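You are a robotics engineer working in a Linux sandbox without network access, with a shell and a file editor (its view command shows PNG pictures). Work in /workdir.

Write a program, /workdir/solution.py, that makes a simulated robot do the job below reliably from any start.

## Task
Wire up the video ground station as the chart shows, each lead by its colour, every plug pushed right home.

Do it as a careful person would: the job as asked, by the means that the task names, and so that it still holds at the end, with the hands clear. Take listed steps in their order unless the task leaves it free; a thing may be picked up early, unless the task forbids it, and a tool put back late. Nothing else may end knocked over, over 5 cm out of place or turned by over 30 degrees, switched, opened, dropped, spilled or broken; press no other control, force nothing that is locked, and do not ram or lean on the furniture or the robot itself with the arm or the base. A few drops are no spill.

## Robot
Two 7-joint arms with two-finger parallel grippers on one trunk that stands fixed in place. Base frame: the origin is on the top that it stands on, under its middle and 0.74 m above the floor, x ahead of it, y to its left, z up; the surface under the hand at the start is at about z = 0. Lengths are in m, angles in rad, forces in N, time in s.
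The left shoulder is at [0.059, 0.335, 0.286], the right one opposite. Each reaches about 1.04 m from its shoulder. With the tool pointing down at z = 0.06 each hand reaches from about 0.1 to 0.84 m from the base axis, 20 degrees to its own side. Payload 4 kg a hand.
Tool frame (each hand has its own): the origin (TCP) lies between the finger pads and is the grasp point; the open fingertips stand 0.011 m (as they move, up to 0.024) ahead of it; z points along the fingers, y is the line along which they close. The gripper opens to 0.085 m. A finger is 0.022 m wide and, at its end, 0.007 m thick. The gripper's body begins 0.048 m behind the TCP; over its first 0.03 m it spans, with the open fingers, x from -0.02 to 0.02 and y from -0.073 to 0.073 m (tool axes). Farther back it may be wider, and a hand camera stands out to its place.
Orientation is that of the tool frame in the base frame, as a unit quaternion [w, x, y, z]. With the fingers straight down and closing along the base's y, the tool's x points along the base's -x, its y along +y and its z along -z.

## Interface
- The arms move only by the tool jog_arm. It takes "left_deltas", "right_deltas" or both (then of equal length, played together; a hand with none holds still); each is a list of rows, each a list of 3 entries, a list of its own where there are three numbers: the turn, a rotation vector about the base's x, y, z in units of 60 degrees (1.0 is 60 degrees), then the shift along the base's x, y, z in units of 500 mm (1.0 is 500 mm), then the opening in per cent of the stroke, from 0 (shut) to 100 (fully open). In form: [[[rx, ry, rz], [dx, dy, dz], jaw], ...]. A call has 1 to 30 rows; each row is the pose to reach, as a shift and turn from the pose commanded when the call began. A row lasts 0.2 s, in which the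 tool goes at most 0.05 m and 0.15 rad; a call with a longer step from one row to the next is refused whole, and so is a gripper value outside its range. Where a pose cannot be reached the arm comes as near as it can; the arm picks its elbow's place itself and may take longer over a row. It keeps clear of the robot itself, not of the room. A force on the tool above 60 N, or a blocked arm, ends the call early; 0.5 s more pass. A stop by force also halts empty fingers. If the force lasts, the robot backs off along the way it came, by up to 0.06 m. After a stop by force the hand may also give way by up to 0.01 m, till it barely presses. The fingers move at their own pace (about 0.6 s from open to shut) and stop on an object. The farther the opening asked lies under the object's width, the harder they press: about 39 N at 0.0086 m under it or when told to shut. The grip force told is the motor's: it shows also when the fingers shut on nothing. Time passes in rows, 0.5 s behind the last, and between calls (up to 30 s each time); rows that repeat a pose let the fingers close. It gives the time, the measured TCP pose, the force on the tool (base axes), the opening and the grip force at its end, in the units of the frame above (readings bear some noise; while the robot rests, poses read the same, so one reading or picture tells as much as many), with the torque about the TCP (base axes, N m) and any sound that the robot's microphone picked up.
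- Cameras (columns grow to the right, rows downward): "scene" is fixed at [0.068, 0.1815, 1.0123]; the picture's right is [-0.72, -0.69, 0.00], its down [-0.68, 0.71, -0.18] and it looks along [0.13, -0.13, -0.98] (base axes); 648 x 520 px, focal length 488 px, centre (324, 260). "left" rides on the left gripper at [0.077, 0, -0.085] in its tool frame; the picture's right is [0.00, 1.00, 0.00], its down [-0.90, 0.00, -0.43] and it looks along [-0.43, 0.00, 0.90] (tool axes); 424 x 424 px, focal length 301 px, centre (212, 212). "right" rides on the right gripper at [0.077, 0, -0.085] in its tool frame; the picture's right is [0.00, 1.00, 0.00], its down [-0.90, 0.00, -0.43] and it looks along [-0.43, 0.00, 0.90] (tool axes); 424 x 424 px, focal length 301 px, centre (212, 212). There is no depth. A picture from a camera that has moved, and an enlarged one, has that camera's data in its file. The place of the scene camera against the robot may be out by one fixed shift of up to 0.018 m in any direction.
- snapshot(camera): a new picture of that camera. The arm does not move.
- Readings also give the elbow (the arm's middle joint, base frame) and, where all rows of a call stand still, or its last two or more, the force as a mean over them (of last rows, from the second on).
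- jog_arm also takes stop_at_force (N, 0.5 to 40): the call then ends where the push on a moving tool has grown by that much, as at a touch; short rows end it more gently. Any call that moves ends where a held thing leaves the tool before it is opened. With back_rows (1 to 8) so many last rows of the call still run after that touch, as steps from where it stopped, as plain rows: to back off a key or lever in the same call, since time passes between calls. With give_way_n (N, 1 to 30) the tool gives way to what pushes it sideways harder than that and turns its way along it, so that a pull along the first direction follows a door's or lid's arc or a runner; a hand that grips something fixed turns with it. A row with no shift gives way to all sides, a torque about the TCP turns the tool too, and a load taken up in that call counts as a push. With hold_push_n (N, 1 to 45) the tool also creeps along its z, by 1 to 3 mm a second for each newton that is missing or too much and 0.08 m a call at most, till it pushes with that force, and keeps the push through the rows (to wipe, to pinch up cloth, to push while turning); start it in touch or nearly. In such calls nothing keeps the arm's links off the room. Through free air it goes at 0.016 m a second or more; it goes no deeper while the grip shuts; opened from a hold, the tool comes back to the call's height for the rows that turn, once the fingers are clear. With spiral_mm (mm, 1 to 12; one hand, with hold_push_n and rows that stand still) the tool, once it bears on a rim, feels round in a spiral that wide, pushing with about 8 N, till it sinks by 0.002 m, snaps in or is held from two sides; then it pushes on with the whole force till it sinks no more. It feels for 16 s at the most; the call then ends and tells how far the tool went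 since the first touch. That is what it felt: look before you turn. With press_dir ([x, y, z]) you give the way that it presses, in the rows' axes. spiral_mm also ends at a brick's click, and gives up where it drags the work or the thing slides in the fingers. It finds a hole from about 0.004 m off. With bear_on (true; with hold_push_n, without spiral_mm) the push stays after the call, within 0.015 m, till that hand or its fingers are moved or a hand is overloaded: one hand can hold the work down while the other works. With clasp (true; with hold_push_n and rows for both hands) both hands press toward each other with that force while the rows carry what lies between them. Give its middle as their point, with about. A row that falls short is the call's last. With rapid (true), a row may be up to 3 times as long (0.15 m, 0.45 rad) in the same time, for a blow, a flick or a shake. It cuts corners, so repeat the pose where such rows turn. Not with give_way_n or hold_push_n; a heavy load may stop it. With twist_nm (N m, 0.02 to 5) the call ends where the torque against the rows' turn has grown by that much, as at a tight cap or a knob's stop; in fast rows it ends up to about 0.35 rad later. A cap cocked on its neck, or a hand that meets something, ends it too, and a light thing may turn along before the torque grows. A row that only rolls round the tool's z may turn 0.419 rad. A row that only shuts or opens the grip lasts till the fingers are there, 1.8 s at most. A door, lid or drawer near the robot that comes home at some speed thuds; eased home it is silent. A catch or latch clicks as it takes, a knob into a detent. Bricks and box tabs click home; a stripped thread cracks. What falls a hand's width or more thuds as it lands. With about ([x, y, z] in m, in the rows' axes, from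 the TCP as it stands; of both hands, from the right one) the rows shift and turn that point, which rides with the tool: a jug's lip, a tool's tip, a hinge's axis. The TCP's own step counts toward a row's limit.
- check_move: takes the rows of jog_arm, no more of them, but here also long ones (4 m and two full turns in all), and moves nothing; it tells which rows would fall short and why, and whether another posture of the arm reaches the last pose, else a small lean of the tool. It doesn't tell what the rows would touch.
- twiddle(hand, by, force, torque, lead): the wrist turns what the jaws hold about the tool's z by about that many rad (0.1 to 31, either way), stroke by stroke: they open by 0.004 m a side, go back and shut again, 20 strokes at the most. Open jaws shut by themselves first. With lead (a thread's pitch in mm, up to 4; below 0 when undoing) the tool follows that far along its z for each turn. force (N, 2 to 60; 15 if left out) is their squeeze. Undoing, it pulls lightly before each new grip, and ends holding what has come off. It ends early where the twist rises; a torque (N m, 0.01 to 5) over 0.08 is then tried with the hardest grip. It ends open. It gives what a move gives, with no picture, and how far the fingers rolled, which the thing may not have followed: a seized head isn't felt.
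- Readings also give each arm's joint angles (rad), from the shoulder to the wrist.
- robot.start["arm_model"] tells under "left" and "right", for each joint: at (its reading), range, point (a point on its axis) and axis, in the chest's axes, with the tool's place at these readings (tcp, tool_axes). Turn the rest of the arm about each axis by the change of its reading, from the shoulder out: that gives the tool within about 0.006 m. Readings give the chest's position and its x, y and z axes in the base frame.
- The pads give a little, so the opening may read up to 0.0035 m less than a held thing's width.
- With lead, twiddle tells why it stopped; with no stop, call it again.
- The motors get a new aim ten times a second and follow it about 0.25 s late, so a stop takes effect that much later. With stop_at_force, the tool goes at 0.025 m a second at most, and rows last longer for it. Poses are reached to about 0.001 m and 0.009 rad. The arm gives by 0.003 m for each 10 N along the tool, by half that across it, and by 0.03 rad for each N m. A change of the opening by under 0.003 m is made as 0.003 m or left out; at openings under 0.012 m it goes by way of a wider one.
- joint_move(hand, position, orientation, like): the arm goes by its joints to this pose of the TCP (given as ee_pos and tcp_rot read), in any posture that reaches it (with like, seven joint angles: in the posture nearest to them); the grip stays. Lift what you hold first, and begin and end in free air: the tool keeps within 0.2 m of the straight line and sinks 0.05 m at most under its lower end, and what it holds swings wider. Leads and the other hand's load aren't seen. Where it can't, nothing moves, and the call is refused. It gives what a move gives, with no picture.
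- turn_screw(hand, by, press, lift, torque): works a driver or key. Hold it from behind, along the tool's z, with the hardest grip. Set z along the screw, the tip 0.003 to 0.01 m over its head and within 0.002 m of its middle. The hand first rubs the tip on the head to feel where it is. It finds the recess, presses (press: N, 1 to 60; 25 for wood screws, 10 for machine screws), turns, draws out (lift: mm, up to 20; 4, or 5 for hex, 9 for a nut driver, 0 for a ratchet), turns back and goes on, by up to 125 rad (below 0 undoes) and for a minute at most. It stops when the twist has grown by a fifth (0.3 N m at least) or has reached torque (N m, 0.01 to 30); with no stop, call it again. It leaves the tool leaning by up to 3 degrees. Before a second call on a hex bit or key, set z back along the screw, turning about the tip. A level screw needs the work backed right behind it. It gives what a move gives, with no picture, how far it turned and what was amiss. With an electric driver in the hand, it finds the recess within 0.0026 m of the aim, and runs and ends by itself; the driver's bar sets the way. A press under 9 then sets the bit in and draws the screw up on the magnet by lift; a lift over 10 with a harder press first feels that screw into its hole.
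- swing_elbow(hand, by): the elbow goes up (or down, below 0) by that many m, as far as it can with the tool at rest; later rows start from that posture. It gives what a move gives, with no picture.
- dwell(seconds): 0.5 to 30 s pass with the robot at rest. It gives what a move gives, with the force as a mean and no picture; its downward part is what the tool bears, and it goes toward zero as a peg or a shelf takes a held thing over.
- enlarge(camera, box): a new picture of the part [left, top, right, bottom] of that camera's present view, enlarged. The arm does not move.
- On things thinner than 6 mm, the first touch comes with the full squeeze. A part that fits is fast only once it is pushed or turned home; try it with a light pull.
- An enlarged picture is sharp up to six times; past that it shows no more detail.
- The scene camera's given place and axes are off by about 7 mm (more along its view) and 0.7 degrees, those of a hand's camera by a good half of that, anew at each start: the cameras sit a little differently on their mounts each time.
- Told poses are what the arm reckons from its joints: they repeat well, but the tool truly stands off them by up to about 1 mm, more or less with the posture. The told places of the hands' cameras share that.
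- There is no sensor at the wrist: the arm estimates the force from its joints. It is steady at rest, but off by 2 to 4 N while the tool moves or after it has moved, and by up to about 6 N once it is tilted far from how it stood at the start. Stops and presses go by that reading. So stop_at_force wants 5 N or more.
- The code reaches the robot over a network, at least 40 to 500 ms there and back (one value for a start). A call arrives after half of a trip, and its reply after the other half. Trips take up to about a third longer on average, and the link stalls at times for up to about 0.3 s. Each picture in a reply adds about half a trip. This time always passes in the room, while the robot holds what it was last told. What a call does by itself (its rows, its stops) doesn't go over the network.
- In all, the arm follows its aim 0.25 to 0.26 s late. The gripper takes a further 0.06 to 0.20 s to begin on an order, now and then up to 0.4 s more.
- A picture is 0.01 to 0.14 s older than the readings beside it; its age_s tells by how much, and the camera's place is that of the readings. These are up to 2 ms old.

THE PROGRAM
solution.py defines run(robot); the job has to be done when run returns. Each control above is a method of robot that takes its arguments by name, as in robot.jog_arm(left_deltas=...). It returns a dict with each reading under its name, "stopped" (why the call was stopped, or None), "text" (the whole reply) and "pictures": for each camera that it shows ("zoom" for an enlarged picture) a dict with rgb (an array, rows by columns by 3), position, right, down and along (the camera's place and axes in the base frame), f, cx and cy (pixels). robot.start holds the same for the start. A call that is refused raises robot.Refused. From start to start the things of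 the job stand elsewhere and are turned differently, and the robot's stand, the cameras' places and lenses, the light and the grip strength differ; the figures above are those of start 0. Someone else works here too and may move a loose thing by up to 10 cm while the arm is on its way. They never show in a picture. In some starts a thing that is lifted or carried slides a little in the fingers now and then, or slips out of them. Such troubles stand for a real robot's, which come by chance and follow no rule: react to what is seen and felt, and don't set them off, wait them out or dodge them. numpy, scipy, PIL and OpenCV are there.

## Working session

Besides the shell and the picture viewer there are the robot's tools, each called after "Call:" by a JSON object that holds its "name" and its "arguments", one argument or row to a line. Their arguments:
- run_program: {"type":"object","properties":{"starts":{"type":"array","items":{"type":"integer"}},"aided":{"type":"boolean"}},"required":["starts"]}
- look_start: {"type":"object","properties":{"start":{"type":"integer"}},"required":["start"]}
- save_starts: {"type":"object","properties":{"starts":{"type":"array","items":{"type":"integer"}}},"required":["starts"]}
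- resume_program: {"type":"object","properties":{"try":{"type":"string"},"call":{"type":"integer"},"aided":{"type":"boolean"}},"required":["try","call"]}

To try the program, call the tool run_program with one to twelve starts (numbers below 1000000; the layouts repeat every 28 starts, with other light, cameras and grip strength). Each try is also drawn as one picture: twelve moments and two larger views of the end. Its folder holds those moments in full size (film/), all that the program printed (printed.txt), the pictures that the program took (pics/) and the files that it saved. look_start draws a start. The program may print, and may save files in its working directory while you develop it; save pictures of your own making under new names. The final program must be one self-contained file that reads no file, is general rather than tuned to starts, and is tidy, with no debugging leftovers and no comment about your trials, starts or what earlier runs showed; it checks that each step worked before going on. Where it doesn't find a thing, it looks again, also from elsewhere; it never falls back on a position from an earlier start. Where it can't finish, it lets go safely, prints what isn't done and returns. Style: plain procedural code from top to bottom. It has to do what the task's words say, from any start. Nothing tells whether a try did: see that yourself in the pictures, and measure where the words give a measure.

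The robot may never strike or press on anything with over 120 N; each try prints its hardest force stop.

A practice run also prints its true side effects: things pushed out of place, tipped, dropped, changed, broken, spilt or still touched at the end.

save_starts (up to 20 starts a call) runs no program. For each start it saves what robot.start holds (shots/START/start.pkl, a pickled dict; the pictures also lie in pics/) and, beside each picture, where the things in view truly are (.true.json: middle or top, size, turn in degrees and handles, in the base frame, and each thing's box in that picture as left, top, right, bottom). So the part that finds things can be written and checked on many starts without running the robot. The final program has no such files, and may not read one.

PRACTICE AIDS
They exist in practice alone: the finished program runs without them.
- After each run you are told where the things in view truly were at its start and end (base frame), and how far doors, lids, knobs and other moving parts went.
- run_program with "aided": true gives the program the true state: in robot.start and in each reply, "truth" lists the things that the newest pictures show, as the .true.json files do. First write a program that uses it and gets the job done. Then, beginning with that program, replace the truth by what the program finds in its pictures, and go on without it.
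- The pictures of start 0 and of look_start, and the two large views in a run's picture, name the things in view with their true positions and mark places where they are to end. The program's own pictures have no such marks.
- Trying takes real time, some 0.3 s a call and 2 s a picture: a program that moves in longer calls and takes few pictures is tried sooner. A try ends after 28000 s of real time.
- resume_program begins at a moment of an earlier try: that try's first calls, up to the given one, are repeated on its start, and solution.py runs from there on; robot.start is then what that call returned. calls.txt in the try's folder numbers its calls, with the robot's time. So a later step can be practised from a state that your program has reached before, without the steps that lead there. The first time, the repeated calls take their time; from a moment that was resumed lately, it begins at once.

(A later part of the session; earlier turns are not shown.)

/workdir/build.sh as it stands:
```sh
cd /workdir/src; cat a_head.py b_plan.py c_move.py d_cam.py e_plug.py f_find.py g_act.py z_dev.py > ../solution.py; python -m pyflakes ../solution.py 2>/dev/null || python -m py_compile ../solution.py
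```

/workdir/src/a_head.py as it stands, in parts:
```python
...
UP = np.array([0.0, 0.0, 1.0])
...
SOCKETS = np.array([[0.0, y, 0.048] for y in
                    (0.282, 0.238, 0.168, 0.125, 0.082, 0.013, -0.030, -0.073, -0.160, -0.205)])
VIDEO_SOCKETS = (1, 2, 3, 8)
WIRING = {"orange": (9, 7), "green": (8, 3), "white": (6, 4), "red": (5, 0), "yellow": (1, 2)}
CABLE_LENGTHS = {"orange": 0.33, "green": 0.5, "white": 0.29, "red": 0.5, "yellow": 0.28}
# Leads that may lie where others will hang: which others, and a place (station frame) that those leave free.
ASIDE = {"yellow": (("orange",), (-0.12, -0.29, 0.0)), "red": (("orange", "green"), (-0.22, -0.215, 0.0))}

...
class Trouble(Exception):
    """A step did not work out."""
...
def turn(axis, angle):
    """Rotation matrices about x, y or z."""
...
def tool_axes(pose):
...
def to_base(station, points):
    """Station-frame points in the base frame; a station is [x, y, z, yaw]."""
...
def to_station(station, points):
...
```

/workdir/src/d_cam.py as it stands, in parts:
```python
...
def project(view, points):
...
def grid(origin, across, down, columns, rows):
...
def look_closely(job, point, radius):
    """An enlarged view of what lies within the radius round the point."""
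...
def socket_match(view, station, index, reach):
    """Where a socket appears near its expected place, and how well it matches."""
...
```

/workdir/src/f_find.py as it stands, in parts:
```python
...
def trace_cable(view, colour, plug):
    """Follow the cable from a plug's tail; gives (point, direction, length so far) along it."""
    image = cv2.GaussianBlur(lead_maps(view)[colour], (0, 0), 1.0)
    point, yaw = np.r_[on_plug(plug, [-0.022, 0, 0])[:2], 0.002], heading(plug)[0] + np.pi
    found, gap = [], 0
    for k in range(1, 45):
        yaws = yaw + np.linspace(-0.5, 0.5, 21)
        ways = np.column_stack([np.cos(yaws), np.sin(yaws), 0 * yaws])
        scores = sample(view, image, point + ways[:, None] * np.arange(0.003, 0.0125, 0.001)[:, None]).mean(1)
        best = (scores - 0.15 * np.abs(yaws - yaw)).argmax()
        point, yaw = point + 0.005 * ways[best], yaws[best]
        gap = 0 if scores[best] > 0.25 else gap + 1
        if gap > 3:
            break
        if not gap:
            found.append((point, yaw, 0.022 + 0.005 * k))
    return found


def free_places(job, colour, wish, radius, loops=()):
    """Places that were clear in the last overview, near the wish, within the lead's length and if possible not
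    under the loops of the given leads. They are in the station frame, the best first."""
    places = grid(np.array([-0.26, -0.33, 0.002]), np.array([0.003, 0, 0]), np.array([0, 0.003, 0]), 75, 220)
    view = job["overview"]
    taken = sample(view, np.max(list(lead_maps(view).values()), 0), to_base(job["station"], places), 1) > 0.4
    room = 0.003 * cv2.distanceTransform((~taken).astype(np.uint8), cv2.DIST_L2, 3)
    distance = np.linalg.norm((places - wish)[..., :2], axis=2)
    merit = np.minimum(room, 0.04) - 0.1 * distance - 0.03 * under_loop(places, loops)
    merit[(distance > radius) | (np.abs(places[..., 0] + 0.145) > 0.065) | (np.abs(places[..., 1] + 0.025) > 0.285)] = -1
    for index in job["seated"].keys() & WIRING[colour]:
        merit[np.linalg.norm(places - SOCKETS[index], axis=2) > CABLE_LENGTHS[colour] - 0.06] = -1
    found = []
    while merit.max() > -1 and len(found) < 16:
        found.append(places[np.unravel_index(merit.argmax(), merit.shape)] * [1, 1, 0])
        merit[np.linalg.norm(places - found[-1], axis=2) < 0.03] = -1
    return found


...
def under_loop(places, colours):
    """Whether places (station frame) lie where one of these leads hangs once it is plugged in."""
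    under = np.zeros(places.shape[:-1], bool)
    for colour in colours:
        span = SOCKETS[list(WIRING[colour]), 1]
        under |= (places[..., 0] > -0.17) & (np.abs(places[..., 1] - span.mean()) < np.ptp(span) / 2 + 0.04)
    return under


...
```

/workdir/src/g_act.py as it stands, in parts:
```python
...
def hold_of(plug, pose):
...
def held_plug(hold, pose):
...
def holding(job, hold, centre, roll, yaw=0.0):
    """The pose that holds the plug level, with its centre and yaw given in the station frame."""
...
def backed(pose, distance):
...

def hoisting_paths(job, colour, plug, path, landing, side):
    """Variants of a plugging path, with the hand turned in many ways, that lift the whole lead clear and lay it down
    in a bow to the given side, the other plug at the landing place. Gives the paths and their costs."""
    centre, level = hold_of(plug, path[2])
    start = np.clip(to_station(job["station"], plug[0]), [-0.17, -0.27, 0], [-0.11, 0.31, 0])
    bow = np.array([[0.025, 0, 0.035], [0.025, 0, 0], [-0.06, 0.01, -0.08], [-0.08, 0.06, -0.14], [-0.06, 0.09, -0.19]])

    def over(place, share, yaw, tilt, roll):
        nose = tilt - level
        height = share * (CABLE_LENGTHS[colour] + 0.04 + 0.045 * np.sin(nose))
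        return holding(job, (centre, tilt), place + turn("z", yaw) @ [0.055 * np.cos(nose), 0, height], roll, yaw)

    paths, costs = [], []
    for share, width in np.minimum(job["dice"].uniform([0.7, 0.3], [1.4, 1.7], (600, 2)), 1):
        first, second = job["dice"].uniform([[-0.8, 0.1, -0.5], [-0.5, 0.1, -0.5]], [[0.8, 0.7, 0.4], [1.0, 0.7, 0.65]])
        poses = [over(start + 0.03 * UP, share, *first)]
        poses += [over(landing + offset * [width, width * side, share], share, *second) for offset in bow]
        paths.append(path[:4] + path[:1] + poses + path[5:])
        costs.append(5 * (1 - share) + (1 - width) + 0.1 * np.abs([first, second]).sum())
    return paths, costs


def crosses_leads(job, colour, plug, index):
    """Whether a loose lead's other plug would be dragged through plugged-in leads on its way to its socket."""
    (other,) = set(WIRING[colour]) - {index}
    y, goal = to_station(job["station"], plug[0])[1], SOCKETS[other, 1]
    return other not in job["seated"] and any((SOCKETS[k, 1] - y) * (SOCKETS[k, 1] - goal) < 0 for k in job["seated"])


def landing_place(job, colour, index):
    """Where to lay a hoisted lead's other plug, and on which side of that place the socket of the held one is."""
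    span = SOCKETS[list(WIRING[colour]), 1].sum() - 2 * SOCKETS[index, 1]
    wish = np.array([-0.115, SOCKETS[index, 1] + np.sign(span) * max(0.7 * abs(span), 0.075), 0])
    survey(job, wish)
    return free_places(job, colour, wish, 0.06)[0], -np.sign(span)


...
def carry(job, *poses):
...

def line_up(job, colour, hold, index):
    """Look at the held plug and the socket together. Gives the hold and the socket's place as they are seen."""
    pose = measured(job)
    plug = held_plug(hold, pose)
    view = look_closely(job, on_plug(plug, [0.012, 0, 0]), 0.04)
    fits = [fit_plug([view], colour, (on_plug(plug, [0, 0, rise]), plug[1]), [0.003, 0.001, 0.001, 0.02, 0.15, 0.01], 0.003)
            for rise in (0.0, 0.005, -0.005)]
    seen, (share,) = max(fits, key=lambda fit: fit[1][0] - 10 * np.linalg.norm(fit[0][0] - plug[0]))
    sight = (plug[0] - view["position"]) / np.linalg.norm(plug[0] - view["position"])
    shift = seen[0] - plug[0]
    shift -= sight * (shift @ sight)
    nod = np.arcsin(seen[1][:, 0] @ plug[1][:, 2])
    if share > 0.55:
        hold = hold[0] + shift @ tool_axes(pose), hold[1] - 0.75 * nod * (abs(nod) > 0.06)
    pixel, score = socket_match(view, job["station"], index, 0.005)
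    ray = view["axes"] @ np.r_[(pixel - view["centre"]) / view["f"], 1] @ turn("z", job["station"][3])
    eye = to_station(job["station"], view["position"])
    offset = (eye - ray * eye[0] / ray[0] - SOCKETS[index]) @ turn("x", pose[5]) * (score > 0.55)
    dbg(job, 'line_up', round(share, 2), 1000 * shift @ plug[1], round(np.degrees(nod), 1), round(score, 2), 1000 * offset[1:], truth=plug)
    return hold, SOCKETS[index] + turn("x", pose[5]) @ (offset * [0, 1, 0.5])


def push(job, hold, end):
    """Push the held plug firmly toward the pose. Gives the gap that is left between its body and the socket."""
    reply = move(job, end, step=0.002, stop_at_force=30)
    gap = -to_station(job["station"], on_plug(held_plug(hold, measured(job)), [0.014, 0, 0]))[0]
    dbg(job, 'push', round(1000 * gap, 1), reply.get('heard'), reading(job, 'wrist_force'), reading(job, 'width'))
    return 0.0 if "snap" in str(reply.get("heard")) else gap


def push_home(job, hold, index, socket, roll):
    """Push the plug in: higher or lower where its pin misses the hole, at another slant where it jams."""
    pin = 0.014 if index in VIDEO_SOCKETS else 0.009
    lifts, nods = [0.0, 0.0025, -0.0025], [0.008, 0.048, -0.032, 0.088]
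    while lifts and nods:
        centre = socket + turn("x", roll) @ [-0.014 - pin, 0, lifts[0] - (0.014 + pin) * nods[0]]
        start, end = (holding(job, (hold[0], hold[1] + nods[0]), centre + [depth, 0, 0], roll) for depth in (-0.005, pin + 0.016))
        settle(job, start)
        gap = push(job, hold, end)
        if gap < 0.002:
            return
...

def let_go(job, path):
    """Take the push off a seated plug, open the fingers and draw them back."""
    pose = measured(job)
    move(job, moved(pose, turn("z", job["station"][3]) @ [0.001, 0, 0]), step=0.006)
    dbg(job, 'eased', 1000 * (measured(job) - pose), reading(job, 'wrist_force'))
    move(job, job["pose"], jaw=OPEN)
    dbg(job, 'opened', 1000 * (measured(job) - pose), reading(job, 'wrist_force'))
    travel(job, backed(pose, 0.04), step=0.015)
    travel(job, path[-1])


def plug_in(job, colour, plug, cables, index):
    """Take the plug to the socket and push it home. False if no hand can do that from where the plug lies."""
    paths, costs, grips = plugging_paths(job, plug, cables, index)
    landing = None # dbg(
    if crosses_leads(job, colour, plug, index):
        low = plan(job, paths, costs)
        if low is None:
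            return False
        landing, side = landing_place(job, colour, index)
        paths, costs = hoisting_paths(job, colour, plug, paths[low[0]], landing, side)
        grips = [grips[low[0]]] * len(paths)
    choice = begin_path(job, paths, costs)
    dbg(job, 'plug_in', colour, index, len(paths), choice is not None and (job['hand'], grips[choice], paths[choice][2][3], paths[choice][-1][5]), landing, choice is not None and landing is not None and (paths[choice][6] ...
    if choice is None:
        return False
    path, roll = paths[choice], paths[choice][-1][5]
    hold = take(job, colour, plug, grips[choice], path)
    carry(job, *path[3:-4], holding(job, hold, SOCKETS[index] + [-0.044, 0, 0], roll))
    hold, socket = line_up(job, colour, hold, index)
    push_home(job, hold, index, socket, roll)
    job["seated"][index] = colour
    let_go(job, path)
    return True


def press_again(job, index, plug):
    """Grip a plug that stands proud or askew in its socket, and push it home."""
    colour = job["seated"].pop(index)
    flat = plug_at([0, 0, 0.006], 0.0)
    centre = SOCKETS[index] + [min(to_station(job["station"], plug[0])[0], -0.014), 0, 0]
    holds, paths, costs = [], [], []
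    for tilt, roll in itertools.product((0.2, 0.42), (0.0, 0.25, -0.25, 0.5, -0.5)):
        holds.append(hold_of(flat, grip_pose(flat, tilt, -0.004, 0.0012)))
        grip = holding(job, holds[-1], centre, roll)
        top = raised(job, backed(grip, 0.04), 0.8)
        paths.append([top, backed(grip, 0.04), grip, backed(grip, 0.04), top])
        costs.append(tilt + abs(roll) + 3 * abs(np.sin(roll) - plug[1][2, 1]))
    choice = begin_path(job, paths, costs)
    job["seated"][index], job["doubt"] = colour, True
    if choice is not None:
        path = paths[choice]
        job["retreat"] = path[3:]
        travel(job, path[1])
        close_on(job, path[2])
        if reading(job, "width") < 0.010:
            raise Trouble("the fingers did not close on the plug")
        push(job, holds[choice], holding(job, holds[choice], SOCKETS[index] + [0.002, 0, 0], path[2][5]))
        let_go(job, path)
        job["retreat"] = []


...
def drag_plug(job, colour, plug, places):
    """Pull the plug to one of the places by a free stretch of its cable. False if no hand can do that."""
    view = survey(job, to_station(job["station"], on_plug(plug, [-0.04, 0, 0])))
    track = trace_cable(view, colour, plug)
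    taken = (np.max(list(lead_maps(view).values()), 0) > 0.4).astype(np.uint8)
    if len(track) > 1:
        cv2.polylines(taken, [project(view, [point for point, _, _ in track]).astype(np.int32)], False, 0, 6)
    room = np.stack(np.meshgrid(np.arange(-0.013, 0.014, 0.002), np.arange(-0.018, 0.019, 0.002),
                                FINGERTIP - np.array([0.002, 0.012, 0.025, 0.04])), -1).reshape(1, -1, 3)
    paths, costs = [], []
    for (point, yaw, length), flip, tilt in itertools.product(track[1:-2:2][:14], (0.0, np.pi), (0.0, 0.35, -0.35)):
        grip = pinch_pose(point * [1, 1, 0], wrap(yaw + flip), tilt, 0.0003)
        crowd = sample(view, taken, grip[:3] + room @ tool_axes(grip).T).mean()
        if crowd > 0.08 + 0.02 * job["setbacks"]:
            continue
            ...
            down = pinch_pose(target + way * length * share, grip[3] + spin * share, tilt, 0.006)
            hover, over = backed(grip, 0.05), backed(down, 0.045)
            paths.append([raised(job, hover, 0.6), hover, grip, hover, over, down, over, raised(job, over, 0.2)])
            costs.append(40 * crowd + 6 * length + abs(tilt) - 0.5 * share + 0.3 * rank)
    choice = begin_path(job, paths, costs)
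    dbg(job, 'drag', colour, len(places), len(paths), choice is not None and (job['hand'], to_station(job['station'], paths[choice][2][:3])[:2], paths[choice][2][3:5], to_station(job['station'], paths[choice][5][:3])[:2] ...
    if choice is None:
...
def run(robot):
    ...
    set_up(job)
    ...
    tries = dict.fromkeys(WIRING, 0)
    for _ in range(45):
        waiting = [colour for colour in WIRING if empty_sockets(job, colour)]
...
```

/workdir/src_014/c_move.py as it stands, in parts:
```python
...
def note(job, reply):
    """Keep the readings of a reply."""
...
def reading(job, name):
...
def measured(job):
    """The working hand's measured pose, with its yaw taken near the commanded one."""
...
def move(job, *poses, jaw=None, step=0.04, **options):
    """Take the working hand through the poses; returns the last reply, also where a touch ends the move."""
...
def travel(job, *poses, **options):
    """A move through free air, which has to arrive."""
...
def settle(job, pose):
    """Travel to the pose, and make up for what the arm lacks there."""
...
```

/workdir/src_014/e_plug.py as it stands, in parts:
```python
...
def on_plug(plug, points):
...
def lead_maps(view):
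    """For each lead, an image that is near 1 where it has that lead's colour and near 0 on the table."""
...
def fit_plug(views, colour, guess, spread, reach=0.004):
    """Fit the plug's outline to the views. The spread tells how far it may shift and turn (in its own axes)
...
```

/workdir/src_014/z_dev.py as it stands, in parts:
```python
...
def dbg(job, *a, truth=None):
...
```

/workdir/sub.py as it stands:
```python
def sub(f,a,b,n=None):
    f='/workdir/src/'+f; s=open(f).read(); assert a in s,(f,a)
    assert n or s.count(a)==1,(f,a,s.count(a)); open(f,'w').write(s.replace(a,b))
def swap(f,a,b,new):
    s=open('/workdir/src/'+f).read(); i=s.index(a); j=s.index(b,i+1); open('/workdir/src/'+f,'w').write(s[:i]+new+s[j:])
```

```bash
cd /workdir && cat > ed3.py <<'EOF'
from sub import *
# staging further back
sub('f_find.py','places = grid(np.array([-0.26, -0.33, 0.002]), np.array([0.003, 0, 0]), np.array([0, 0.003, 0]), 75, 220)','places = grid(np.array([-0.29, -0.35, 0.002]), np.array([0.003, 0, 0]), np.array([0, 0.003, 0]), 85, 220)')
sub('f_find.py','(np.abs(places[..., 0] + 0.145) > 0.065)','(np.abs(places[..., 0] + 0.16) > 0.08)')
sub('f_find.py','(places[..., 0] > -0.17)','(places[..., 0] > -0.2)')
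sub('a_head.py','(-0.22, -0.215, 0.0)','(-0.225, -0.2, 0.0)')
sub('f_find.py','''        best = (scores - 0.15 * np.abs(yaws - yaw)).argmax()''','''        best = (scores - 0.15 * np.abs(yaws - yaw)).argmax()''')
sub('f_find.py','if gap > 3:','if gap > 5:')
swap('g_act.py','def hoisting_paths(','def crosses_leads(','''def hoisting_paths(job, colour, plug, path, landing, side):
    """Variants of a plugging path, with the hand turned in many ways, that lift the whole lead clear and lay it down
    in a bow to the given side, the other plug at the landing place. Gives the paths and their costs."""
    centre, level = hold_of(plug, path[2])
    start = np.clip(to_station(job["station"], plug[0]), [-0.19, -0.27, 0], [-0.11, 0.31, 0])
    bow = np.array([[0.025, 0, 0.04], [0.025, 0, 0], [-0.06, 0.01, -0.08], [-0.08, 0.06, -0.14], [-0.06, 0.09, -0.19]])

    def over(place, share, yaw, tilt, roll):
        nose = tilt - level
        height = share * (CABLE_LENGTHS[colour] + 0.04 + 0.045 * np.sin(nose))
        return holding(job, (centre, tilt), place + turn("z", yaw) @ [0.062 * np.cos(nose), 0, height], roll, yaw)

    paths, costs = [], []
    for lift, share, width in np.minimum(job["dice"].uniform([0.65, 0.75, 0.3], [1.25, 1.6, 1.7], (600, 3)), 1):
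        first, second = job["dice"].uniform([[-0.8, 0.1, -0.5], [-0.5, 0.1, -0.5]], [[0.8, 0.7, 0.4], [1.0, 0.7, 0.65]])
        poses = [over(start + 0.03 * UP, lift, *first)]
        poses += [over(landing + offset * [width, width * side, share], share, *second) for offset in bow]
        paths.append(path[:4] + path[:1] + poses + path[5:])
        costs.append(2 * (1 - lift) + 5 * (1 - share) + (1 - width) + 0.1 * np.abs([first, second]).sum())
    return paths, costs


''')
sub('g_act.py','max(0.7 * abs(span), 0.075)','max(0.7 * abs(span), 0.065)')
swap('g_act.py','def line_up(','def let_go(','''def line_up(job, colour, hold, index):
    """Look at the held plug and the socket together. Gives the holds worth trying, the likeliest first,
    and the socket's place as it is seen."""
    pose = measured(job)
    plug = held_plug(hold, pose)
    view = look_closely(job, on_plug(plug, [0.012, 0, 0]), 0.04)
    fits = [fit_plug([view], colour, (on_plug(plug, [0, 0, rise]), plug[1]), [0.003, 0.001, 0.001, 0.02, 0.15, 0.01], 0.003)
            for rise in (0.0, 0.005, -0.005)]
    seen, (share,) = max(fits, key=lambda fit: fit[1][0] - 10 * np.linalg.norm(fit[0][0] - plug[0]))
    sight = (plug[0] - view["position"]) / np.linalg.norm(plug[0] - view["position"])
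    shift = seen[0] - plug[0]
    shift -= sight * (shift @ sight)
    nod = np.arcsin(seen[1][:, 0] @ plug[1][:, 2])
    slid = hold[0] + shift @ tool_axes(pose), hold[1] - np.sign(nod) * max(abs(nod) - 0.06, 0)
    holds = [slid, hold] if share > 0.55 + 60 * abs(shift[2]) else [hold, slid]
    pixel, score = socket_match(view, job["station"], index, 0.005)
    ray = view["axes"] @ np.r_[(pixel - view["centre"]) / view["f"], 1] @ turn("z", job["station"][3])
    eye = to_station(job["station"], view["position"])
    offset = (eye - ray * eye[0] / ray[0] - SOCKETS[index]) @ turn("x", pose[5]) * (score > 0.55)
    dbg(job, 'line_up', round(share, 2), 1000 * shift @ plug[1], round(np.degrees(nod), 1), round(score, 2), 1000 * offset[1:], truth=plug)
    return holds, SOCKETS[index] + turn("x", pose[5]) @ (offset * [0, 1, 0.5])


def push(job, end):
    """Push the held plug firmly toward the pose. Tells whether it snapped home."""
    reply = move(job, end, step=0.002, stop_at_force=30)
    dbg(job, 'push', round(1000 * np.linalg.norm(measured(job)[:3] - end[:3]), 1), reply.get('heard'), reading(job, 'wrist_force'), reading(job, 'width'))
    return "snap" in str(reply.get("heard"))


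def push_home(job, holds, index, socket, roll):
    """Push the plug in: higher or lower where its pin misses the hole, at another slant where it jams."""
    pin = 0.014 if index in VIDEO_SOCKETS else 0.009
    for hold in holds:
        lifts, nods = [0.0, 0.0025, -0.0025], [0.008, 0.048, -0.032, 0.088]
        while lifts and nods:
            centre = socket + turn("x", roll) @ [-0.014 - pin, 0, lifts[0] - (0.014 + pin) * nods[0]]
            start, end = (holding(job, (hold[0], hold[1] + nods[0]), centre + [depth, 0, 0], roll)
                          for depth in (-0.005, pin + 0.016))
            settle(job, start)
            if push(job, end):
                return
            depth = np.linalg.norm(measured(job)[:3] - start[:3]) - 0.005
            (lifts if depth < 0.003 else nods).pop(0)
            travel(job, start, step=0.004)
    raise Trouble("the plug did not go in")


''')
sub('g_act.py','''    landing = None # dbg(
    if crosses_leads(job, colour, plug, index):
''','''    landing = None # dbg(
    hoist = crosses_leads(job, colour, plug, index)
    if hoist:
''')
sub('g_act.py','''    carry(job, *path[3:-4], holding(job, hold, SOCKETS[index] + [-0.044, 0, 0], roll))
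    hold, socket = line_up(job, colour, hold, index)
    push_home(job, hold, index, socket, roll)
''','''    way = path[3:-4] + [holding(job, hold, SOCKETS[index] + [-0.044, 0, 0], roll)]
    if hoist:
        carry(job, *way[:4])
        note(job, job["robot"].dwell(seconds=7))  # the hanging cable trails behind and straightens slowly
    carry(job, *way[4 * hoist:])
    holds, socket = line_up(job, colour, hold, index)
    push_home(job, holds, index, socket, roll)
''')
sub('g_act.py','push(job, holds[choice], holding(job, holds[choice], SOCKETS[index] + [0.002, 0, 0], path[2][5]))','push(job, holding(job, holds[choice], SOCKETS[index] + [0.002, 0, 0], path[2][5]))')
sub('g_act.py','''    taken = (np.max(list(lead_maps(view).values()), 0) > 0.4).astype(np.uint8)
    if len(track) > 1:
        cv2.polylines(taken, [project(view, [point for point, _, _ in track]).astype(np.int32)], False, 0, 6)
''','''    maps = lead_maps(view)
    taken = (maps.pop(colour) > 0.4).astype(np.uint8)
    if len(track) > 1:
        cv2.polylines(taken, [project(view, [point for point, _, _ in track]).astype(np.int32)], False, 0, 6)
    taken[np.max(list(maps.values()), 0) > 0.4] = 2
    anchors = to_base(job["station"], SOCKETS[list(job["seated"].keys() & WIRING[colour])] - [0.037, 0, 0])
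''')
sub('g_act.py','''            hover, over = backed(grip, 0.05), backed(down, 0.045)
''','''            hover, over = backed(grip, 0.05), backed(down, 0.045)
            if any(np.linalg.norm(down[:2] - anchor[:2]) > CABLE_LENGTHS[colour] - length - 0.03 for anchor in anchors):
                continue
''')
EOF
python ed3.py && bash build.sh && sed -n '/^def drag_plug/,/^def lay_down/p' src/g_act.py
```

```text
def drag_plug(job, colour, plug, places):
    """Pull the plug to one of the places by a free stretch of its cable. False if no hand can do that."""
    view = survey(job, to_station(job["station"], on_plug(plug, [-0.04, 0, 0])))
    track = trace_cable(view, colour, plug)
    maps = lead_maps(view)
    taken = (maps.pop(colour) > 0.4).astype(np.uint8)
    if len(track) > 1:
        cv2.polylines(taken, [project(view, [point for point, _, _ in track]).astype(np.int32)], False, 0, 6)
    taken[np.max(list(maps.values()), 0) > 0.4] = 2
    anchors = to_base(job["station"], SOCKETS[list(job["seated"].keys() & WIRING[colour])] - [0.037, 0, 0])
    room = np.stack(np.meshgrid(np.arange(-0.013, 0.014, 0.002), np.arange(-0.018, 0.019, 0.002),
                                FINGERTIP - np.array([0.002, 0.012, 0.025, 0.04])), -1).reshape(1, -1, 3)
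    paths, costs = [], []
    for (point, yaw, length), flip, tilt in itertools.product(track[1:-2:2][:14], (0.0, np.pi), (0.0, 0.35, -0.35)):
        grip = pinch_pose(point * [1, 1, 0], wrap(yaw + flip), tilt, 0.0003)
        crowd = sample(view, taken, grip[:3] + room @ tool_axes(grip).T).mean()
        if crowd > 0.08 + 0.02 * job["setbacks"]:
            continue
        for (rank, target), share in itertools.product(enumerate(to_base(job["station"], places)), (1.0, 0.4)):
            way = (target - plug[0]) * [1, 1, 0] / np.linalg.norm((target - plug[0])[:2])
            spin = np.clip(wrap(np.arctan2(way[1], way[0]) - yaw), -0.8, 0.8)
            down = pinch_pose(target + way * length * share, grip[3] + spin * share, tilt, 0.006)
            hover, over = backed(grip, 0.05), backed(down, 0.045)
            if any(np.linalg.norm(down[:2] - anchor[:2]) > CABLE_LENGTHS[colour] - length - 0.03 for anchor in anchors):
                continue
            paths.append([raised(job, hover, 0.6), hover, grip, hover, over, down, over, raised(job, over, 0.2)])
            costs.append(40 * crowd + 6 * length + abs(tilt) - 0.5 * share + 0.3 * rank)
    choice = begin_path(job, paths, costs)
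    dbg(job, 'drag', colour, len(places), len(paths), choice is not None and (job['hand'], to_station(job['station'], paths[choice][2][:3])[:2], paths[choice][2][3:5], to_station(job['station'], paths[choice][5][:3])[:2], costs[choice]))
    if choice is None:
        return False
    path = paths[choice]
    job["retreat"] = [path[1], path[0]]
    travel(job, path[1])
    close_on(job, path[2])
    if reading(job, "width") > 0.0045:
        raise Trouble("the fingers did not close on the one cable alone")
    job["retreat"] = []
    set_down(job, path[3:])
    return True


def lay_down(job, colour):
```

```bash
cd /workdir && python - <<'EOF'
from sub import *
sub('g_act.py','0.08 + 0.02 * job["setbacks"]','0.08 + 0.03 * job["setbacks"]')
sub('g_act.py','for _ in range(45):','for _ in range(60):')
EOF
bash build.sh
```

```text
(no output)
```

Call:
{"name": "run_program", "arguments": {
  "starts": [59,61,64,66,95,71,72,73,74,75,77,79],
  "aided": true
}}

```text
start 59: the program ran to its end; ended at 775 s after 372 calls; force stops 0; side effects: none; picture: runs/017_start59/film.png
truly, at the start (base frame, m): white power lead middle [0.296, 0.391, 0.003]; white power plug middle [0.369, 0.45, 0.006], turned -67.0 degrees; white power plug middle [0.389, 0.404, 0.006], turned -67.0 degrees; green video lead middle [0.212, 0.276, 0.002]; green video plug middle [0.335, 0.268, 0.006], turned -105.0 degrees; green video plug middle [0.322, 0.22, 0.006], turned -105.0 degrees; orange power lead middle [0.283, 0.146, 0.002]; orange power plug middle [0.383, 0.169, 0.006], turned -91.0 degrees; orange power plug middle [0.383, 0.119, 0.006], turned -91.0 degrees; red power lead middle [0.229, -0.078, 0.002]; red power plug middle [0.349, -0.061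, 0.006], turned -94.0 degrees; red power plug middle [0.346, -0.111, 0.006], turned -94.0 degrees; yellow video lead middle [0.309, -0.248, 0.003]; yellow video plug middle [0.388, -0.193, 0.006], turned -70.0 degrees; yellow video plug middle [0.405, -0.24, 0.006], turned -70.0 degrees; wiring chart middle [0.636, 0.11, 0.133], turned -90.0 degrees
truly, at the end (base frame, m): white power lead middle [0.341, 0.075, 0.023]; white power plug middle [0.426, 0.132, 0.048], turned -90.0 degrees; white power plug middle [0.426, 0.02, 0.048], turned -90.0 degrees; green video lead middle [0.314, 0.033, 0.017]; green video plug middle [0.429, 0.175, 0.048], turned -90.0 degrees; green video plug middle [0.428, -0.11, 0.048], turned -90.0 degrees; orange power lead middle [0.33, -0.087, 0.024]; orange power plug middle [0.426, -0.023, 0.048], turned -90.0 degrees; orange power plug middle [0.426, -0.155, 0.048], turned -90.0 degrees; red power lead middle [0.313, 0.195, 0.018]; red power plug middle [0.426, 0.332, 0.048], turned -90.0 degrees; red power plug middle [0.426, 0.063, 0.048], turned -90.0 degrees; yellow video lead middle [0.355, 0.244, 0.027]; yellow video plug middle [0.429, 0.218, 0.048], turned -90.0 degrees; yellow video plug middle [0.429, 0.288, 0.048], turned -90.0 degrees
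real time 1094 calls 372 troubles 0

start 61: the program ran to its end; ended at 742 s after 369 calls; force stops 0; side effects: none; picture: runs/017_start61/film.png
truly, at the start (base frame, m): white power lead middle [0.231, 0.252, 0.003]; white power plug middle [0.314, 0.304, 0.006], turned -74.0 degrees; white power plug middle [0.323, 0.25, 0.006], turned -72.0 degrees; green video lead middle [0.221, 0.146, 0.003]; green video plug middle [0.33, 0.201, 0.006], turned -75.0 degrees; green video plug middle [0.346, 0.153, 0.006], turned -75.0 degrees; orange power lead middle [0.208, 0.031, 0.004]; orange power plug middle [0.302, 0.071, 0.006], turned -82.0 degrees; orange power plug middle [0.312, 0.02, 0.006], turned -83.0 degrees; red power lead middle [0.17, -0.169, 0.002]; red power plug middle [0.284, -0.125, 0.006], turned -81.0 degrees; red power plug middle [0.291, -0.175, 0.006], turned -81.0 degrees; yellow video lead middle [0.251, -0.332, 0.003]; yellow video plug middle [0.34, -0.302, 0.006], turned -81.0 degrees; yellow video plug middle [0.348, -0.351, 0.006], turned -81.0 degrees; wiring chart middle [0.586, 0.06, 0.133], turned -90.0 degrees
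truly, at the end (base frame, m): white power lead middle [0.308, 0.031, 0.027]; white power plug middle [0.376, -0.03, 0.048], turned -90.0 degrees; white power plug middle [0.376, 0.082, 0.048], turned -90.0 degrees; green video lead middle [0.265, -0.005, 0.018]; green video plug middle [0.378, 0.125, 0.048], turned -90.0 degrees; green video plug middle [0.378, -0.16, 0.048], turned -90.0 degrees; orange power lead middle [0.281, -0.139, 0.023]; orange power plug middle [0.376, -0.073, 0.048], turned -90.0 degrees; orange power plug middle [0.376, -0.205, 0.048], turned -90.0 degrees; red power lead middle [0.267, 0.146, 0.024]; red power plug middle [0.376, 0.282, 0.048], turned 90.0 degrees; red power plug middle [0.376, 0.013, 0.047], turned -90.0 degrees; yellow video lead middle [0.29, 0.215, 0.025]; yellow video plug middle [0.379, 0.238, 0.048], turned -90.0 degrees; yellow video plug middle [0.379, 0.168, 0.048], turned -90.0 degrees
real time 1122 calls 369 troubles 0

start 64: the program ran to its end; ended at 714 s after 378 calls; force stops 0; side effects: none; picture: runs/017_start64/film.png
truly, at the start (base frame, m): white power lead middle [0.262, 0.317, 0.003]; white power plug middle [0.329, 0.383, 0.006], turned -61.0 degrees; white power plug middle [0.354, 0.34, 0.006], turned -61.0 degrees; green video lead middle [0.224, 0.153, 0.002]; green video plug middle [0.338, 0.201, 0.006], turned -79.0 degrees; green video plug middle [0.347, 0.151, 0.006], turned -79.0 degrees; orange power lead middle [0.249, 0.021, 0.002]; orange power plug middle [0.349, 0.042, 0.006], turned -92.0 degrees; orange power plug middle [0.347, -0.008, 0.006], turned -92.0 degrees; red power lead middle [0.239, -0.163, 0.002]; red power plug middle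 [0.329, -0.082, 0.006], turned -60.0 degrees; red power plug middle [0.354, -0.125, 0.006], turned -60.0 degrees; yellow video lead middle [0.225, -0.242, 0.004]; yellow video plug middle [0.316, -0.21, 0.006], turned -85.0 degrees; yellow video plug middle [0.32, -0.26, 0.006], turned -86.0 degrees; wiring chart middle [0.636, 0.11, 0.133], turned -90.0 degrees
truly, at the end (base frame, m): white power lead middle [0.341, 0.074, 0.023]; white power plug middle [0.426, 0.132, 0.048], turned -90.0 degrees; white power plug middle [0.426, 0.02, 0.048], turned -90.0 degrees; green video lead middle [0.314, 0.028, 0.018]; green video plug middle [0.429, 0.175, 0.048], turned -90.0 degrees; green video plug middle [0.428, -0.11, 0.048], turned -90.0 degrees; orange power lead middle [0.331, -0.09, 0.024]; orange power plug middle [0.426, -0.023, 0.049], turned -90.0 degrees; orange power plug middle [0.426, -0.155, 0.048], turned -90.0 degrees; red power lead middle [0.315, 0.184, 0.017]; red power plug middle [0.426, 0.332, 0.048], turned -90.0 degrees; red power plug middle [0.426, 0.063, 0.048], turned -90.0 degrees; yellow video lead middle [0.34, 0.253, 0.024]; yellow video plug middle [0.429, 0.288, 0.048], turned -90.0 degrees; yellow video plug middle [0.429, 0.218, 0.048], turned -90.0 degrees
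real time 1062 calls 378 troubles 0

start 66: the program ran to its end; ended at 765 s after 399 calls; force stops 0; side effects: none; picture: runs/017_start66/film.png
truly, at the start (base frame, m): white power lead middle [0.345, 0.395, 0.003]; white power plug middle [0.439, 0.397, 0.006], turned -104.0 degrees; white power plug middle [0.427, 0.349, 0.006], turned -104.0 degrees; green video lead middle [0.218, 0.164, 0.002]; green video plug middle [0.334, 0.191, 0.006], turned -85.0 degrees; green video plug middle [0.341, 0.143, 0.006], turned -95.0 degrees; orange power lead middle [0.201, 0.02, 0.002]; orange power plug middle [0.301, 0.038, 0.006], turned -93.0 degrees; orange power plug middle [0.3, -0.012, 0.006], turned -97.0 degrees; red power lead middle [0.195, -0.112, 0.002]; red power plug middle [0.316, -0.117, 0.006], turned -104.0 degrees; red power plug middle [0.304, -0.166, 0.006], turned -104.0 degrees; yellow video lead middle [0.226, -0.336, 0.003]; yellow video plug middle [0.312, -0.304, 0.006], turned -73.0 degrees; yellow video plug middle [0.327, -0.352, 0.006], turned -73.0 degrees; wiring chart middle [0.586, 0.06, 0.133], turned -90.0 degrees
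truly, at the end (base frame, m): white power lead middle [0.291, 0.024, 0.024]; white power plug middle [0.376, 0.082, 0.048], turned -90.0 degrees; white power plug middle [0.376, -0.03, 0.048], turned -90.0 degrees; green video lead middle [0.264, -0.016, 0.018]; green video plug middle [0.379, 0.125, 0.048], turned -90.0 degrees; green video plug middle [0.378, -0.16, 0.048], turned -90.0 degrees; orange power lead middle [0.281, -0.138, 0.024]; orange power plug middle [0.376, -0.073, 0.048], turned -90.0 degrees; orange power plug middle [0.376, -0.205, 0.048], turned -90.0 degrees; red power lead middle [0.263, 0.141, 0.017]; red power plug middle [0.376, 0.282, 0.048], turned -90.0 degrees; red power plug middle [0.376, 0.013, 0.048], turned -90.0 degrees; yellow video lead middle [0.29, 0.222, 0.028]; yellow video plug middle [0.379, 0.238, 0.048], turned -90.0 degrees; yellow video plug middle [0.378, 0.168, 0.048], turned -90.0 degrees
real time 1112 calls 399 troubles 0

start 95: the program ran to its end; ended at 778 s after 372 calls; force stops 0; side effects: none; picture: runs/017_start95/film.png
truly, at the start (base frame, m): white power lead middle [0.32, 0.232, 0.003]; white power plug middle [0.376, 0.308, 0.006], turned -53.0 degrees; white power plug middle [0.407, 0.268, 0.006], turned -52.0 degrees; green video lead middle [0.255, 0.12, 0.003]; green video plug middle [0.356, 0.193, 0.006], turned -64.0 degrees; green video plug middle [0.375, 0.147, 0.006], turned -68.0 degrees; orange power lead middle [0.308, 0.002, 0.003]; orange power plug middle [0.403, 0.033, 0.006], turned -89.0 degrees; orange power plug middle [0.411, -0.018, 0.006], turned -88.0 degrees; red power lead middle [0.278, -0.131, 0.002]; red power plug middle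 [0.397, -0.159, 0.006], turned -113.0 degrees; red power plug middle [0.375, -0.203, 0.006], turned -115.0 degrees; yellow video lead middle [0.317, -0.244, 0.003]; yellow video plug middle [0.407, -0.278, 0.006], turned -126.0 degrees; yellow video plug middle [0.377, -0.319, 0.006], turned -126.0 degrees; wiring chart middle [0.636, 0.06, 0.133], turned -90.0 degrees
truly, at the end (base frame, m): white power lead middle [0.342, 0.023, 0.023]; white power plug middle [0.426, 0.082, 0.048], turned -90.0 degrees; white power plug middle [0.426, -0.03, 0.048], turned -90.0 degrees; green video lead middle [0.326, -0.027, 0.02]; green video plug middle [0.429, 0.125, 0.048], turned -90.0 degrees; green video plug middle [0.428, -0.16, 0.048], turned -90.0 degrees; orange power lead middle [0.333, -0.152, 0.022]; orange power plug middle [0.426, -0.073, 0.048], turned -90.0 degrees; orange power plug middle [0.426, -0.205, 0.048], turned -90.0 degrees; red power lead middle [0.313, 0.147, 0.017]; red power plug middle [0.426, 0.282, 0.048], turned -90.0 degrees; red power plug middle [0.426, 0.013, 0.048], turned -90.0 degrees; yellow video lead middle [0.354, 0.197, 0.027]; yellow video plug middle [0.429, 0.168, 0.048], turned -90.0 degrees; yellow video plug middle [0.429, 0.238, 0.048], turned -90.0 degrees
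real time 1128 calls 372 troubles 0

start 71: the program ran to its end; ended at 742 s after 357 calls; force stops 0; side effects: none; picture: runs/017_start71/film.png
truly, at the start (base frame, m): white power lead middle [0.193, 0.395, 0.003]; white power plug middle [0.287, 0.388, 0.006], turned -110.0 degrees; white power plug middle [0.27, 0.341, 0.006], turned -110.0 degrees; green video lead middle [0.219, 0.12, 0.003]; green video plug middle [0.314, 0.199, 0.006], turned -61.0 degrees; green video plug middle [0.338, 0.155, 0.006], turned -61.0 degrees; orange power lead middle [0.235, 0.048, 0.004]; orange power plug middle [0.344, 0.037, 0.006], turned -111.0 degrees; orange power plug middle [0.313, -0.008, 0.006], turned -105.0 degrees; red power lead middle [0.187, -0.062, 0.003]; red power plug middle [0.303, -0.098, 0.006], turned -119.0 degrees; red power plug middle [0.279, -0.144, 0.006], turned -120.0 degrees; yellow video lead middle [0.256, -0.234, 0.003]; yellow video plug middle [0.349, -0.258, 0.006], turned -119.0 degrees; yellow video plug middle [0.325, -0.302, 0.006], turned -119.0 degrees; wiring chart middle [0.586, 0.06, 0.133], turned -90.0 degrees
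truly, at the end (base frame, m): white power lead middle [0.291, 0.024, 0.023]; white power plug middle [0.376, 0.082, 0.048], turned -90.0 degrees; white power plug middle [0.376, -0.03, 0.048], turned -90.0 degrees; green video lead middle [0.275, -0.031, 0.023]; green video plug middle [0.378, 0.125, 0.048], turned -90.0 degrees; green video plug middle [0.378, -0.16, 0.048], turned -90.0 degrees; orange power lead middle [0.283, -0.149, 0.034]; orange power plug middle [0.376, -0.073, 0.048], turned -90.0 degrees; orange power plug middle [0.376, -0.205, 0.048], turned -90.0 degrees; red power lead middle [0.266, 0.157, 0.019]; red power plug middle [0.376, 0.282, 0.048], turned -90.0 degrees; red power plug middle [0.376, 0.013, 0.048], turned -90.0 degrees; yellow video lead middle [0.297, 0.199, 0.032]; yellow video plug middle [0.379, 0.168, 0.048], turned -12.0 degrees; yellow video plug middle [0.379, 0.238, 0.048], turned -90.0 degrees
real time 1108 calls 357 troubles 0

start 72: the program ran to its end; ended at 709 s after 373 calls; force stops 0; side effects: none; picture: runs/017_start72/film.png
truly, at the start (base frame, m): white power lead middle [0.271, 0.368, 0.003]; white power plug middle [0.362, 0.346, 0.006], turned -119.0 degrees; white power plug middle [0.338, 0.302, 0.006], turned -119.0 degrees; green video lead middle [0.25, 0.167, 0.003]; green video plug middle [0.36, 0.227, 0.006], turned -76.0 degrees; green video plug middle [0.373, 0.178, 0.006], turned -76.0 degrees; orange power lead middle [0.271, 0.081, 0.004]; orange power plug middle [0.381, 0.098, 0.006], turned -91.0 degrees; orange power plug middle [0.361, 0.048, 0.006], turned -91.0 degrees; red power lead middle [0.279, -0.04, 0.002]; red power plug middle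 [0.395, -0.079, 0.006], turned -119.0 degrees; red power plug middle [0.368, -0.121, 0.006], turned -121.0 degrees; yellow video lead middle [0.255, -0.279, 0.003]; yellow video plug middle [0.334, -0.224, 0.006], turned -70.0 degrees; yellow video plug middle [0.351, -0.271, 0.006], turned -70.0 degrees; wiring chart middle [0.637, 0.052, 0.133], turned -91.0 degrees
truly, at the end (base frame, m): white power lead middle [0.341, 0.025, 0.023]; white power plug middle [0.426, 0.082, 0.048], turned -90.0 degrees; white power plug middle [0.426, -0.03, 0.048], turned -90.0 degrees; green video lead middle [0.326, -0.023, 0.02]; green video plug middle [0.428, 0.125, 0.048], turned -90.0 degrees; green video plug middle [0.428, -0.16, 0.048], turned -90.0 degrees; orange power lead middle [0.332, -0.148, 0.02]; orange power plug middle [0.426, -0.073, 0.048], turned -90.0 degrees; orange power plug middle [0.426, -0.205, 0.048], turned -90.0 degrees; red power lead middle [0.313, 0.149, 0.017]; red power plug middle [0.426, 0.282, 0.048], turned -90.0 degrees; red power plug middle [0.426, 0.013, 0.048], turned -91.0 degrees; yellow video lead middle [0.353, 0.198, 0.026]; yellow video plug middle [0.429, 0.168, 0.048], turned -90.0 degrees; yellow video plug middle [0.429, 0.238, 0.048], turned -90.0 degrees
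real time 1088 calls 373 troubles 0

start 73: the program ran to its end; ended at 883 s after 446 calls; force stops 0; side effects: none; picture: runs/017_start73/film.png
truly, at the start (base frame, m): white power lead middle [0.273, 0.395, 0.003]; white power plug middle [0.366, 0.379, 0.006], turned -116.0 degrees; white power plug middle [0.345, 0.333, 0.006], turned -116.0 degrees; green video lead middle [0.216, 0.173, 0.003]; green video plug middle [0.323, 0.235, 0.006], turned -72.0 degrees; green video plug middle [0.339, 0.188, 0.006], turned -72.0 degrees; orange power lead middle [0.196, 0.071, 0.003]; orange power plug middle [0.297, 0.091, 0.006], turned -93.0 degrees; orange power plug middle [0.295, 0.041, 0.006], turned -93.0 degrees; red power lead middle [0.175, -0.09, 0.002]; red power plug middle [0.296, -0.102, 0.006], turned -107.0 degrees; red power plug middle [0.281, -0.149, 0.006], turned -107.0 degrees; yellow video lead middle [0.196, -0.31, 0.003]; yellow video plug middle [0.281, -0.265, 0.006], turned -77.0 degrees; yellow video plug middle [0.292, -0.314, 0.006], turned -77.0 degrees; wiring chart middle [0.586, 0.054, 0.133], turned -91.0 degrees
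truly, at the end (base frame, m): white power lead middle [0.291, 0.025, 0.023]; white power plug middle [0.376, 0.082, 0.048], turned -90.0 degrees; white power plug middle [0.376, -0.03, 0.048], turned -90.0 degrees; green video lead middle [0.276, -0.031, 0.02]; green video plug middle [0.379, 0.125, 0.048], turned -90.0 degrees; green video plug middle [0.378, -0.16, 0.048], turned -90.0 degrees; orange power lead middle [0.283, -0.155, 0.021]; orange power plug middle [0.376, -0.073, 0.048], turned -90.0 degrees; orange power plug middle [0.376, -0.205, 0.048], turned -90.0 degrees; red power lead middle [0.263, 0.142, 0.017]; red power plug middle [0.376, 0.282, 0.048], turned -90.0 degrees; red power plug middle [0.376, 0.013, 0.048], turned -90.0 degrees; yellow video lead middle [0.29, 0.207, 0.024]; yellow video plug middle [0.379, 0.238, 0.048], turned -90.0 degrees; yellow video plug middle [0.378, 0.168, 0.048], turned -90.0 degrees
real time 1372 calls 446 troubles 0

start 74: the program ran to its end; ended at 810 s after 442 calls; force stops 0; side effects: none; picture: runs/017_start74/film.png
truly, at the start (base frame, m): white power lead middle [0.27, 0.38, 0.003]; white power plug middle [0.363, 0.395, 0.006], turned -96.0 degrees; white power plug middle [0.358, 0.346, 0.006], turned -96.0 degrees; green video lead middle [0.177, 0.179, 0.002]; green video plug middle [0.3, 0.19, 0.006], turned -96.0 degrees; green video plug middle [0.294, 0.14, 0.006], turned -96.0 degrees; orange power lead middle [0.211, 0.051, 0.002]; orange power plug middle [0.31, 0.077, 0.006], turned -89.0 degrees; orange power plug middle [0.311, 0.027, 0.006], turned -89.0 degrees; red power lead middle [0.232, -0.018, 0.003]; red power plug middle [0.361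, -0.059, 0.006], turned -118.0 degrees; red power plug middle [0.337, -0.103, 0.006], turned -118.0 degrees; yellow video lead middle [0.142, -0.23, 0.003]; yellow video plug middle [0.237, -0.247, 0.006], turned -116.0 degrees; yellow video plug middle [0.215, -0.292, 0.006], turned -116.0 degrees; wiring chart middle [0.587, 0.017, 0.133], turned -89.0 degrees
truly, at the end (base frame, m): white power lead middle [0.307, 0.03, 0.027]; white power plug middle [0.376, -0.03, 0.048], turned -90.0 degrees; white power plug middle [0.376, 0.082, 0.048], turned -90.0 degrees; green video lead middle [0.264, -0.021, 0.017]; green video plug middle [0.378, 0.125, 0.048], turned -90.0 degrees; green video plug middle [0.378, -0.16, 0.048], turned -90.0 degrees; orange power lead middle [0.28, -0.139, 0.023]; orange power plug middle [0.376, -0.073, 0.048], turned -90.0 degrees; orange power plug middle [0.376, -0.205, 0.048], turned -90.0 degrees; red power lead middle [0.29, 0.143, 0.028]; red power plug middle [0.376, 0.282, 0.048], turned 90.0 degrees; red power plug middle [0.376, 0.013, 0.049], turned 89.0 degrees; yellow video lead middle [0.289, 0.208, 0.027]; yellow video plug middle [0.378, 0.238, 0.048], turned -90.0 degrees; yellow video plug middle [0.378, 0.168, 0.048], turned -90.0 degrees
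real time 1227 calls 442 troubles 1

start 75: the program ran to its end; ended at 3175 s after 1705 calls; force stops 0; side effects: none; picture: runs/017_start75/film.png
truly, at the start (base frame, m): white power lead middle [0.278, 0.38, 0.003]; white power plug middle [0.367, 0.411, 0.006], turned -86.0 degrees; white power plug middle [0.371, 0.362, 0.006], turned -86.0 degrees; green video lead middle [0.121, 0.138, 0.002]; green video plug middle [0.256, 0.194, 0.006], turned -76.0 degrees; green video plug middle [0.222, 0.128, 0.006], turned -78.0 degrees; orange power lead middle [0.24, 0.053, 0.002]; orange power plug middle [0.345, 0.046, 0.006], turned -103.0 degrees; orange power plug middle [0.327, 0.001, 0.006], turned -109.0 degrees; red power lead middle [0.219, -0.139, 0.004]; red power plug middle [0.332, -0.094, 0.006], turned -81.0 degrees; red power plug middle [0.338, -0.144, 0.006], turned -82.0 degrees; yellow video lead middle [0.24, -0.261, 0.004]; yellow video plug middle [0.338, -0.262, 0.006], turned -102.0 degrees; yellow video plug middle [0.322, -0.309, 0.006], turned -106.0 degrees; wiring chart middle [0.586, 0.06, 0.133], turned -90.0 degrees
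truly, at the end (base frame, m): white power lead middle [0.314, 0.052, 0.037]; white power plug middle [0.375, -0.03, 0.047], turned -90.0 degrees; white power plug middle [0.376, 0.082, 0.048], turned -91.0 degrees; green video lead middle [0.261, -0.027, 0.019]; green video plug middle [0.378, 0.125, 0.048], turned -90.0 degrees; green video plug middle [0.378, -0.16, 0.048], turned -90.0 degrees; orange power lead middle [0.291, -0.163, 0.038]; orange power plug middle [0.376, -0.074, 0.048], turned 10.0 degrees; orange power plug middle [0.375, -0.204, 0.048], turned -91.0 degrees; red power lead middle [0.277, 0.177, 0.02]; red power plug middle [0.376, 0.013, 0.048], turned -90.0 degrees; red power plug middle [0.376, 0.282, 0.048], turned 90.0 degrees; yellow video lead middle [0.308, 0.229, 0.025]; yellow video plug middle [0.378, 0.168, 0.048], turned -90.0 degrees; yellow video plug middle [0.378, 0.238, 0.048], turned -90.0 degrees
real time 3384 calls 1705 troubles 22

start 77: the program ran to its end; ended at 656 s after 384 calls; force stops 0; side effects: none; picture: runs/017_start77/film.png
truly, at the start (base frame, m): white power lead middle [0.267, 0.263, 0.003]; white power plug middle [0.352, 0.305, 0.006], turned -80.0 degrees; white power plug middle [0.36, 0.255, 0.006], turned -80.0 degrees; green video lead middle [0.187, 0.135, 0.002]; green video plug middle [0.307, 0.162, 0.006], turned -89.0 degrees; green video plug middle [0.308, 0.111, 0.006], turned -89.0 degrees; orange power lead middle [0.251, -0.037, 0.002]; orange power plug middle [0.341, 0.012, 0.006], turned -76.0 degrees; orange power plug middle [0.354, -0.036, 0.006], turned -76.0 degrees; red power lead middle [0.194, -0.094, 0.003]; red power plug middle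 [0.312, -0.111, 0.006], turned -108.0 degrees; red power plug middle [0.297, -0.159, 0.006], turned -106.0 degrees; yellow video lead middle [0.189, -0.29, 0.003]; yellow video plug middle [0.274, -0.245, 0.006], turned -78.0 degrees; yellow video plug middle [0.285, -0.294, 0.006], turned -78.0 degrees; wiring chart middle [0.586, 0.06, 0.133], turned -90.0 degrees
truly, at the end (base frame, m): white power lead middle [0.291, 0.026, 0.023]; white power plug middle [0.376, 0.082, 0.048], turned -90.0 degrees; white power plug middle [0.376, -0.03, 0.048], turned -90.0 degrees; green video lead middle [0.264, -0.018, 0.018]; green video plug middle [0.378, 0.125, 0.048], turned -90.0 degrees; green video plug middle [0.378, -0.16, 0.048], turned -90.0 degrees; orange power lead middle [0.281, -0.139, 0.023]; orange power plug middle [0.376, -0.073, 0.048], turned -90.0 degrees; orange power plug middle [0.376, -0.205, 0.048], turned -90.0 degrees; red power lead middle [0.262, 0.142, 0.018]; red power plug middle [0.376, 0.282, 0.048], turned -90.0 degrees; red power plug middle [0.376, 0.013, 0.048], turned -90.0 degrees; yellow video lead middle [0.29, 0.206, 0.025]; yellow video plug middle [0.379, 0.238, 0.048], turned -90.0 degrees; yellow video plug middle [0.379, 0.168, 0.048], turned -90.0 degrees
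real time 1020 calls 384 troubles 0

start 79: the program ran to its end; ended at 699 s after 372 calls; force stops 0; side effects: none; picture: runs/017_start79/film.png
truly, at the start (base frame, m): white power lead middle [0.305, 0.349, 0.003]; white power plug middle [0.395, 0.378, 0.006], turned -88.0 degrees; white power plug middle [0.397, 0.328, 0.006], turned -88.0 degrees; green video lead middle [0.264, 0.194, 0.002]; green video plug middle [0.363, 0.268, 0.006], turned -65.0 degrees; green video plug middle [0.384, 0.223, 0.006], turned -65.0 degrees; orange power lead middle [0.231, 0.058, 0.002]; orange power plug middle [0.333, 0.063, 0.006], turned -101.0 degrees; orange power plug middle [0.323, 0.014, 0.006], turned -101.0 degrees; red power lead middle [0.225, -0.109, 0.002]; red power plug middle [0.337, -0.065, 0.006], turned -81.0 degrees; red power plug middle [0.346, -0.114, 0.006], turned -81.0 degrees; yellow video lead middle [0.281, -0.232, 0.003]; yellow video plug middle [0.376, -0.243, 0.006], turned -112.0 degrees; yellow video plug middle [0.358, -0.29, 0.006], turned -112.0 degrees; wiring chart middle [0.636, 0.11, 0.133], turned -90.0 degrees
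truly, at the end (base frame, m): white power lead middle [0.341, 0.076, 0.023]; white power plug middle [0.426, 0.132, 0.047], turned -90.0 degrees; white power plug middle [0.426, 0.02, 0.048], turned -90.0 degrees; green video lead middle [0.313, 0.034, 0.017]; green video plug middle [0.428, 0.175, 0.048], turned -90.0 degrees; green video plug middle [0.428, -0.11, 0.048], turned -90.0 degrees; orange power lead middle [0.331, -0.09, 0.023]; orange power plug middle [0.426, -0.023, 0.048], turned -90.0 degrees; orange power plug middle [0.426, -0.155, 0.048], turned -90.0 degrees; red power lead middle [0.312, 0.193, 0.017]; red power plug middle [0.426, 0.332, 0.048], turned -90.0 degrees; red power plug middle [0.426, 0.063, 0.048], turned -90.0 degrees; yellow video lead middle [0.34, 0.254, 0.024]; yellow video plug middle [0.428, 0.288, 0.048], turned -90.0 degrees; yellow video plug middle [0.428, 0.218, 0.048], turned -90.0 degrees
real time 1031 calls 372 troubles 0
```

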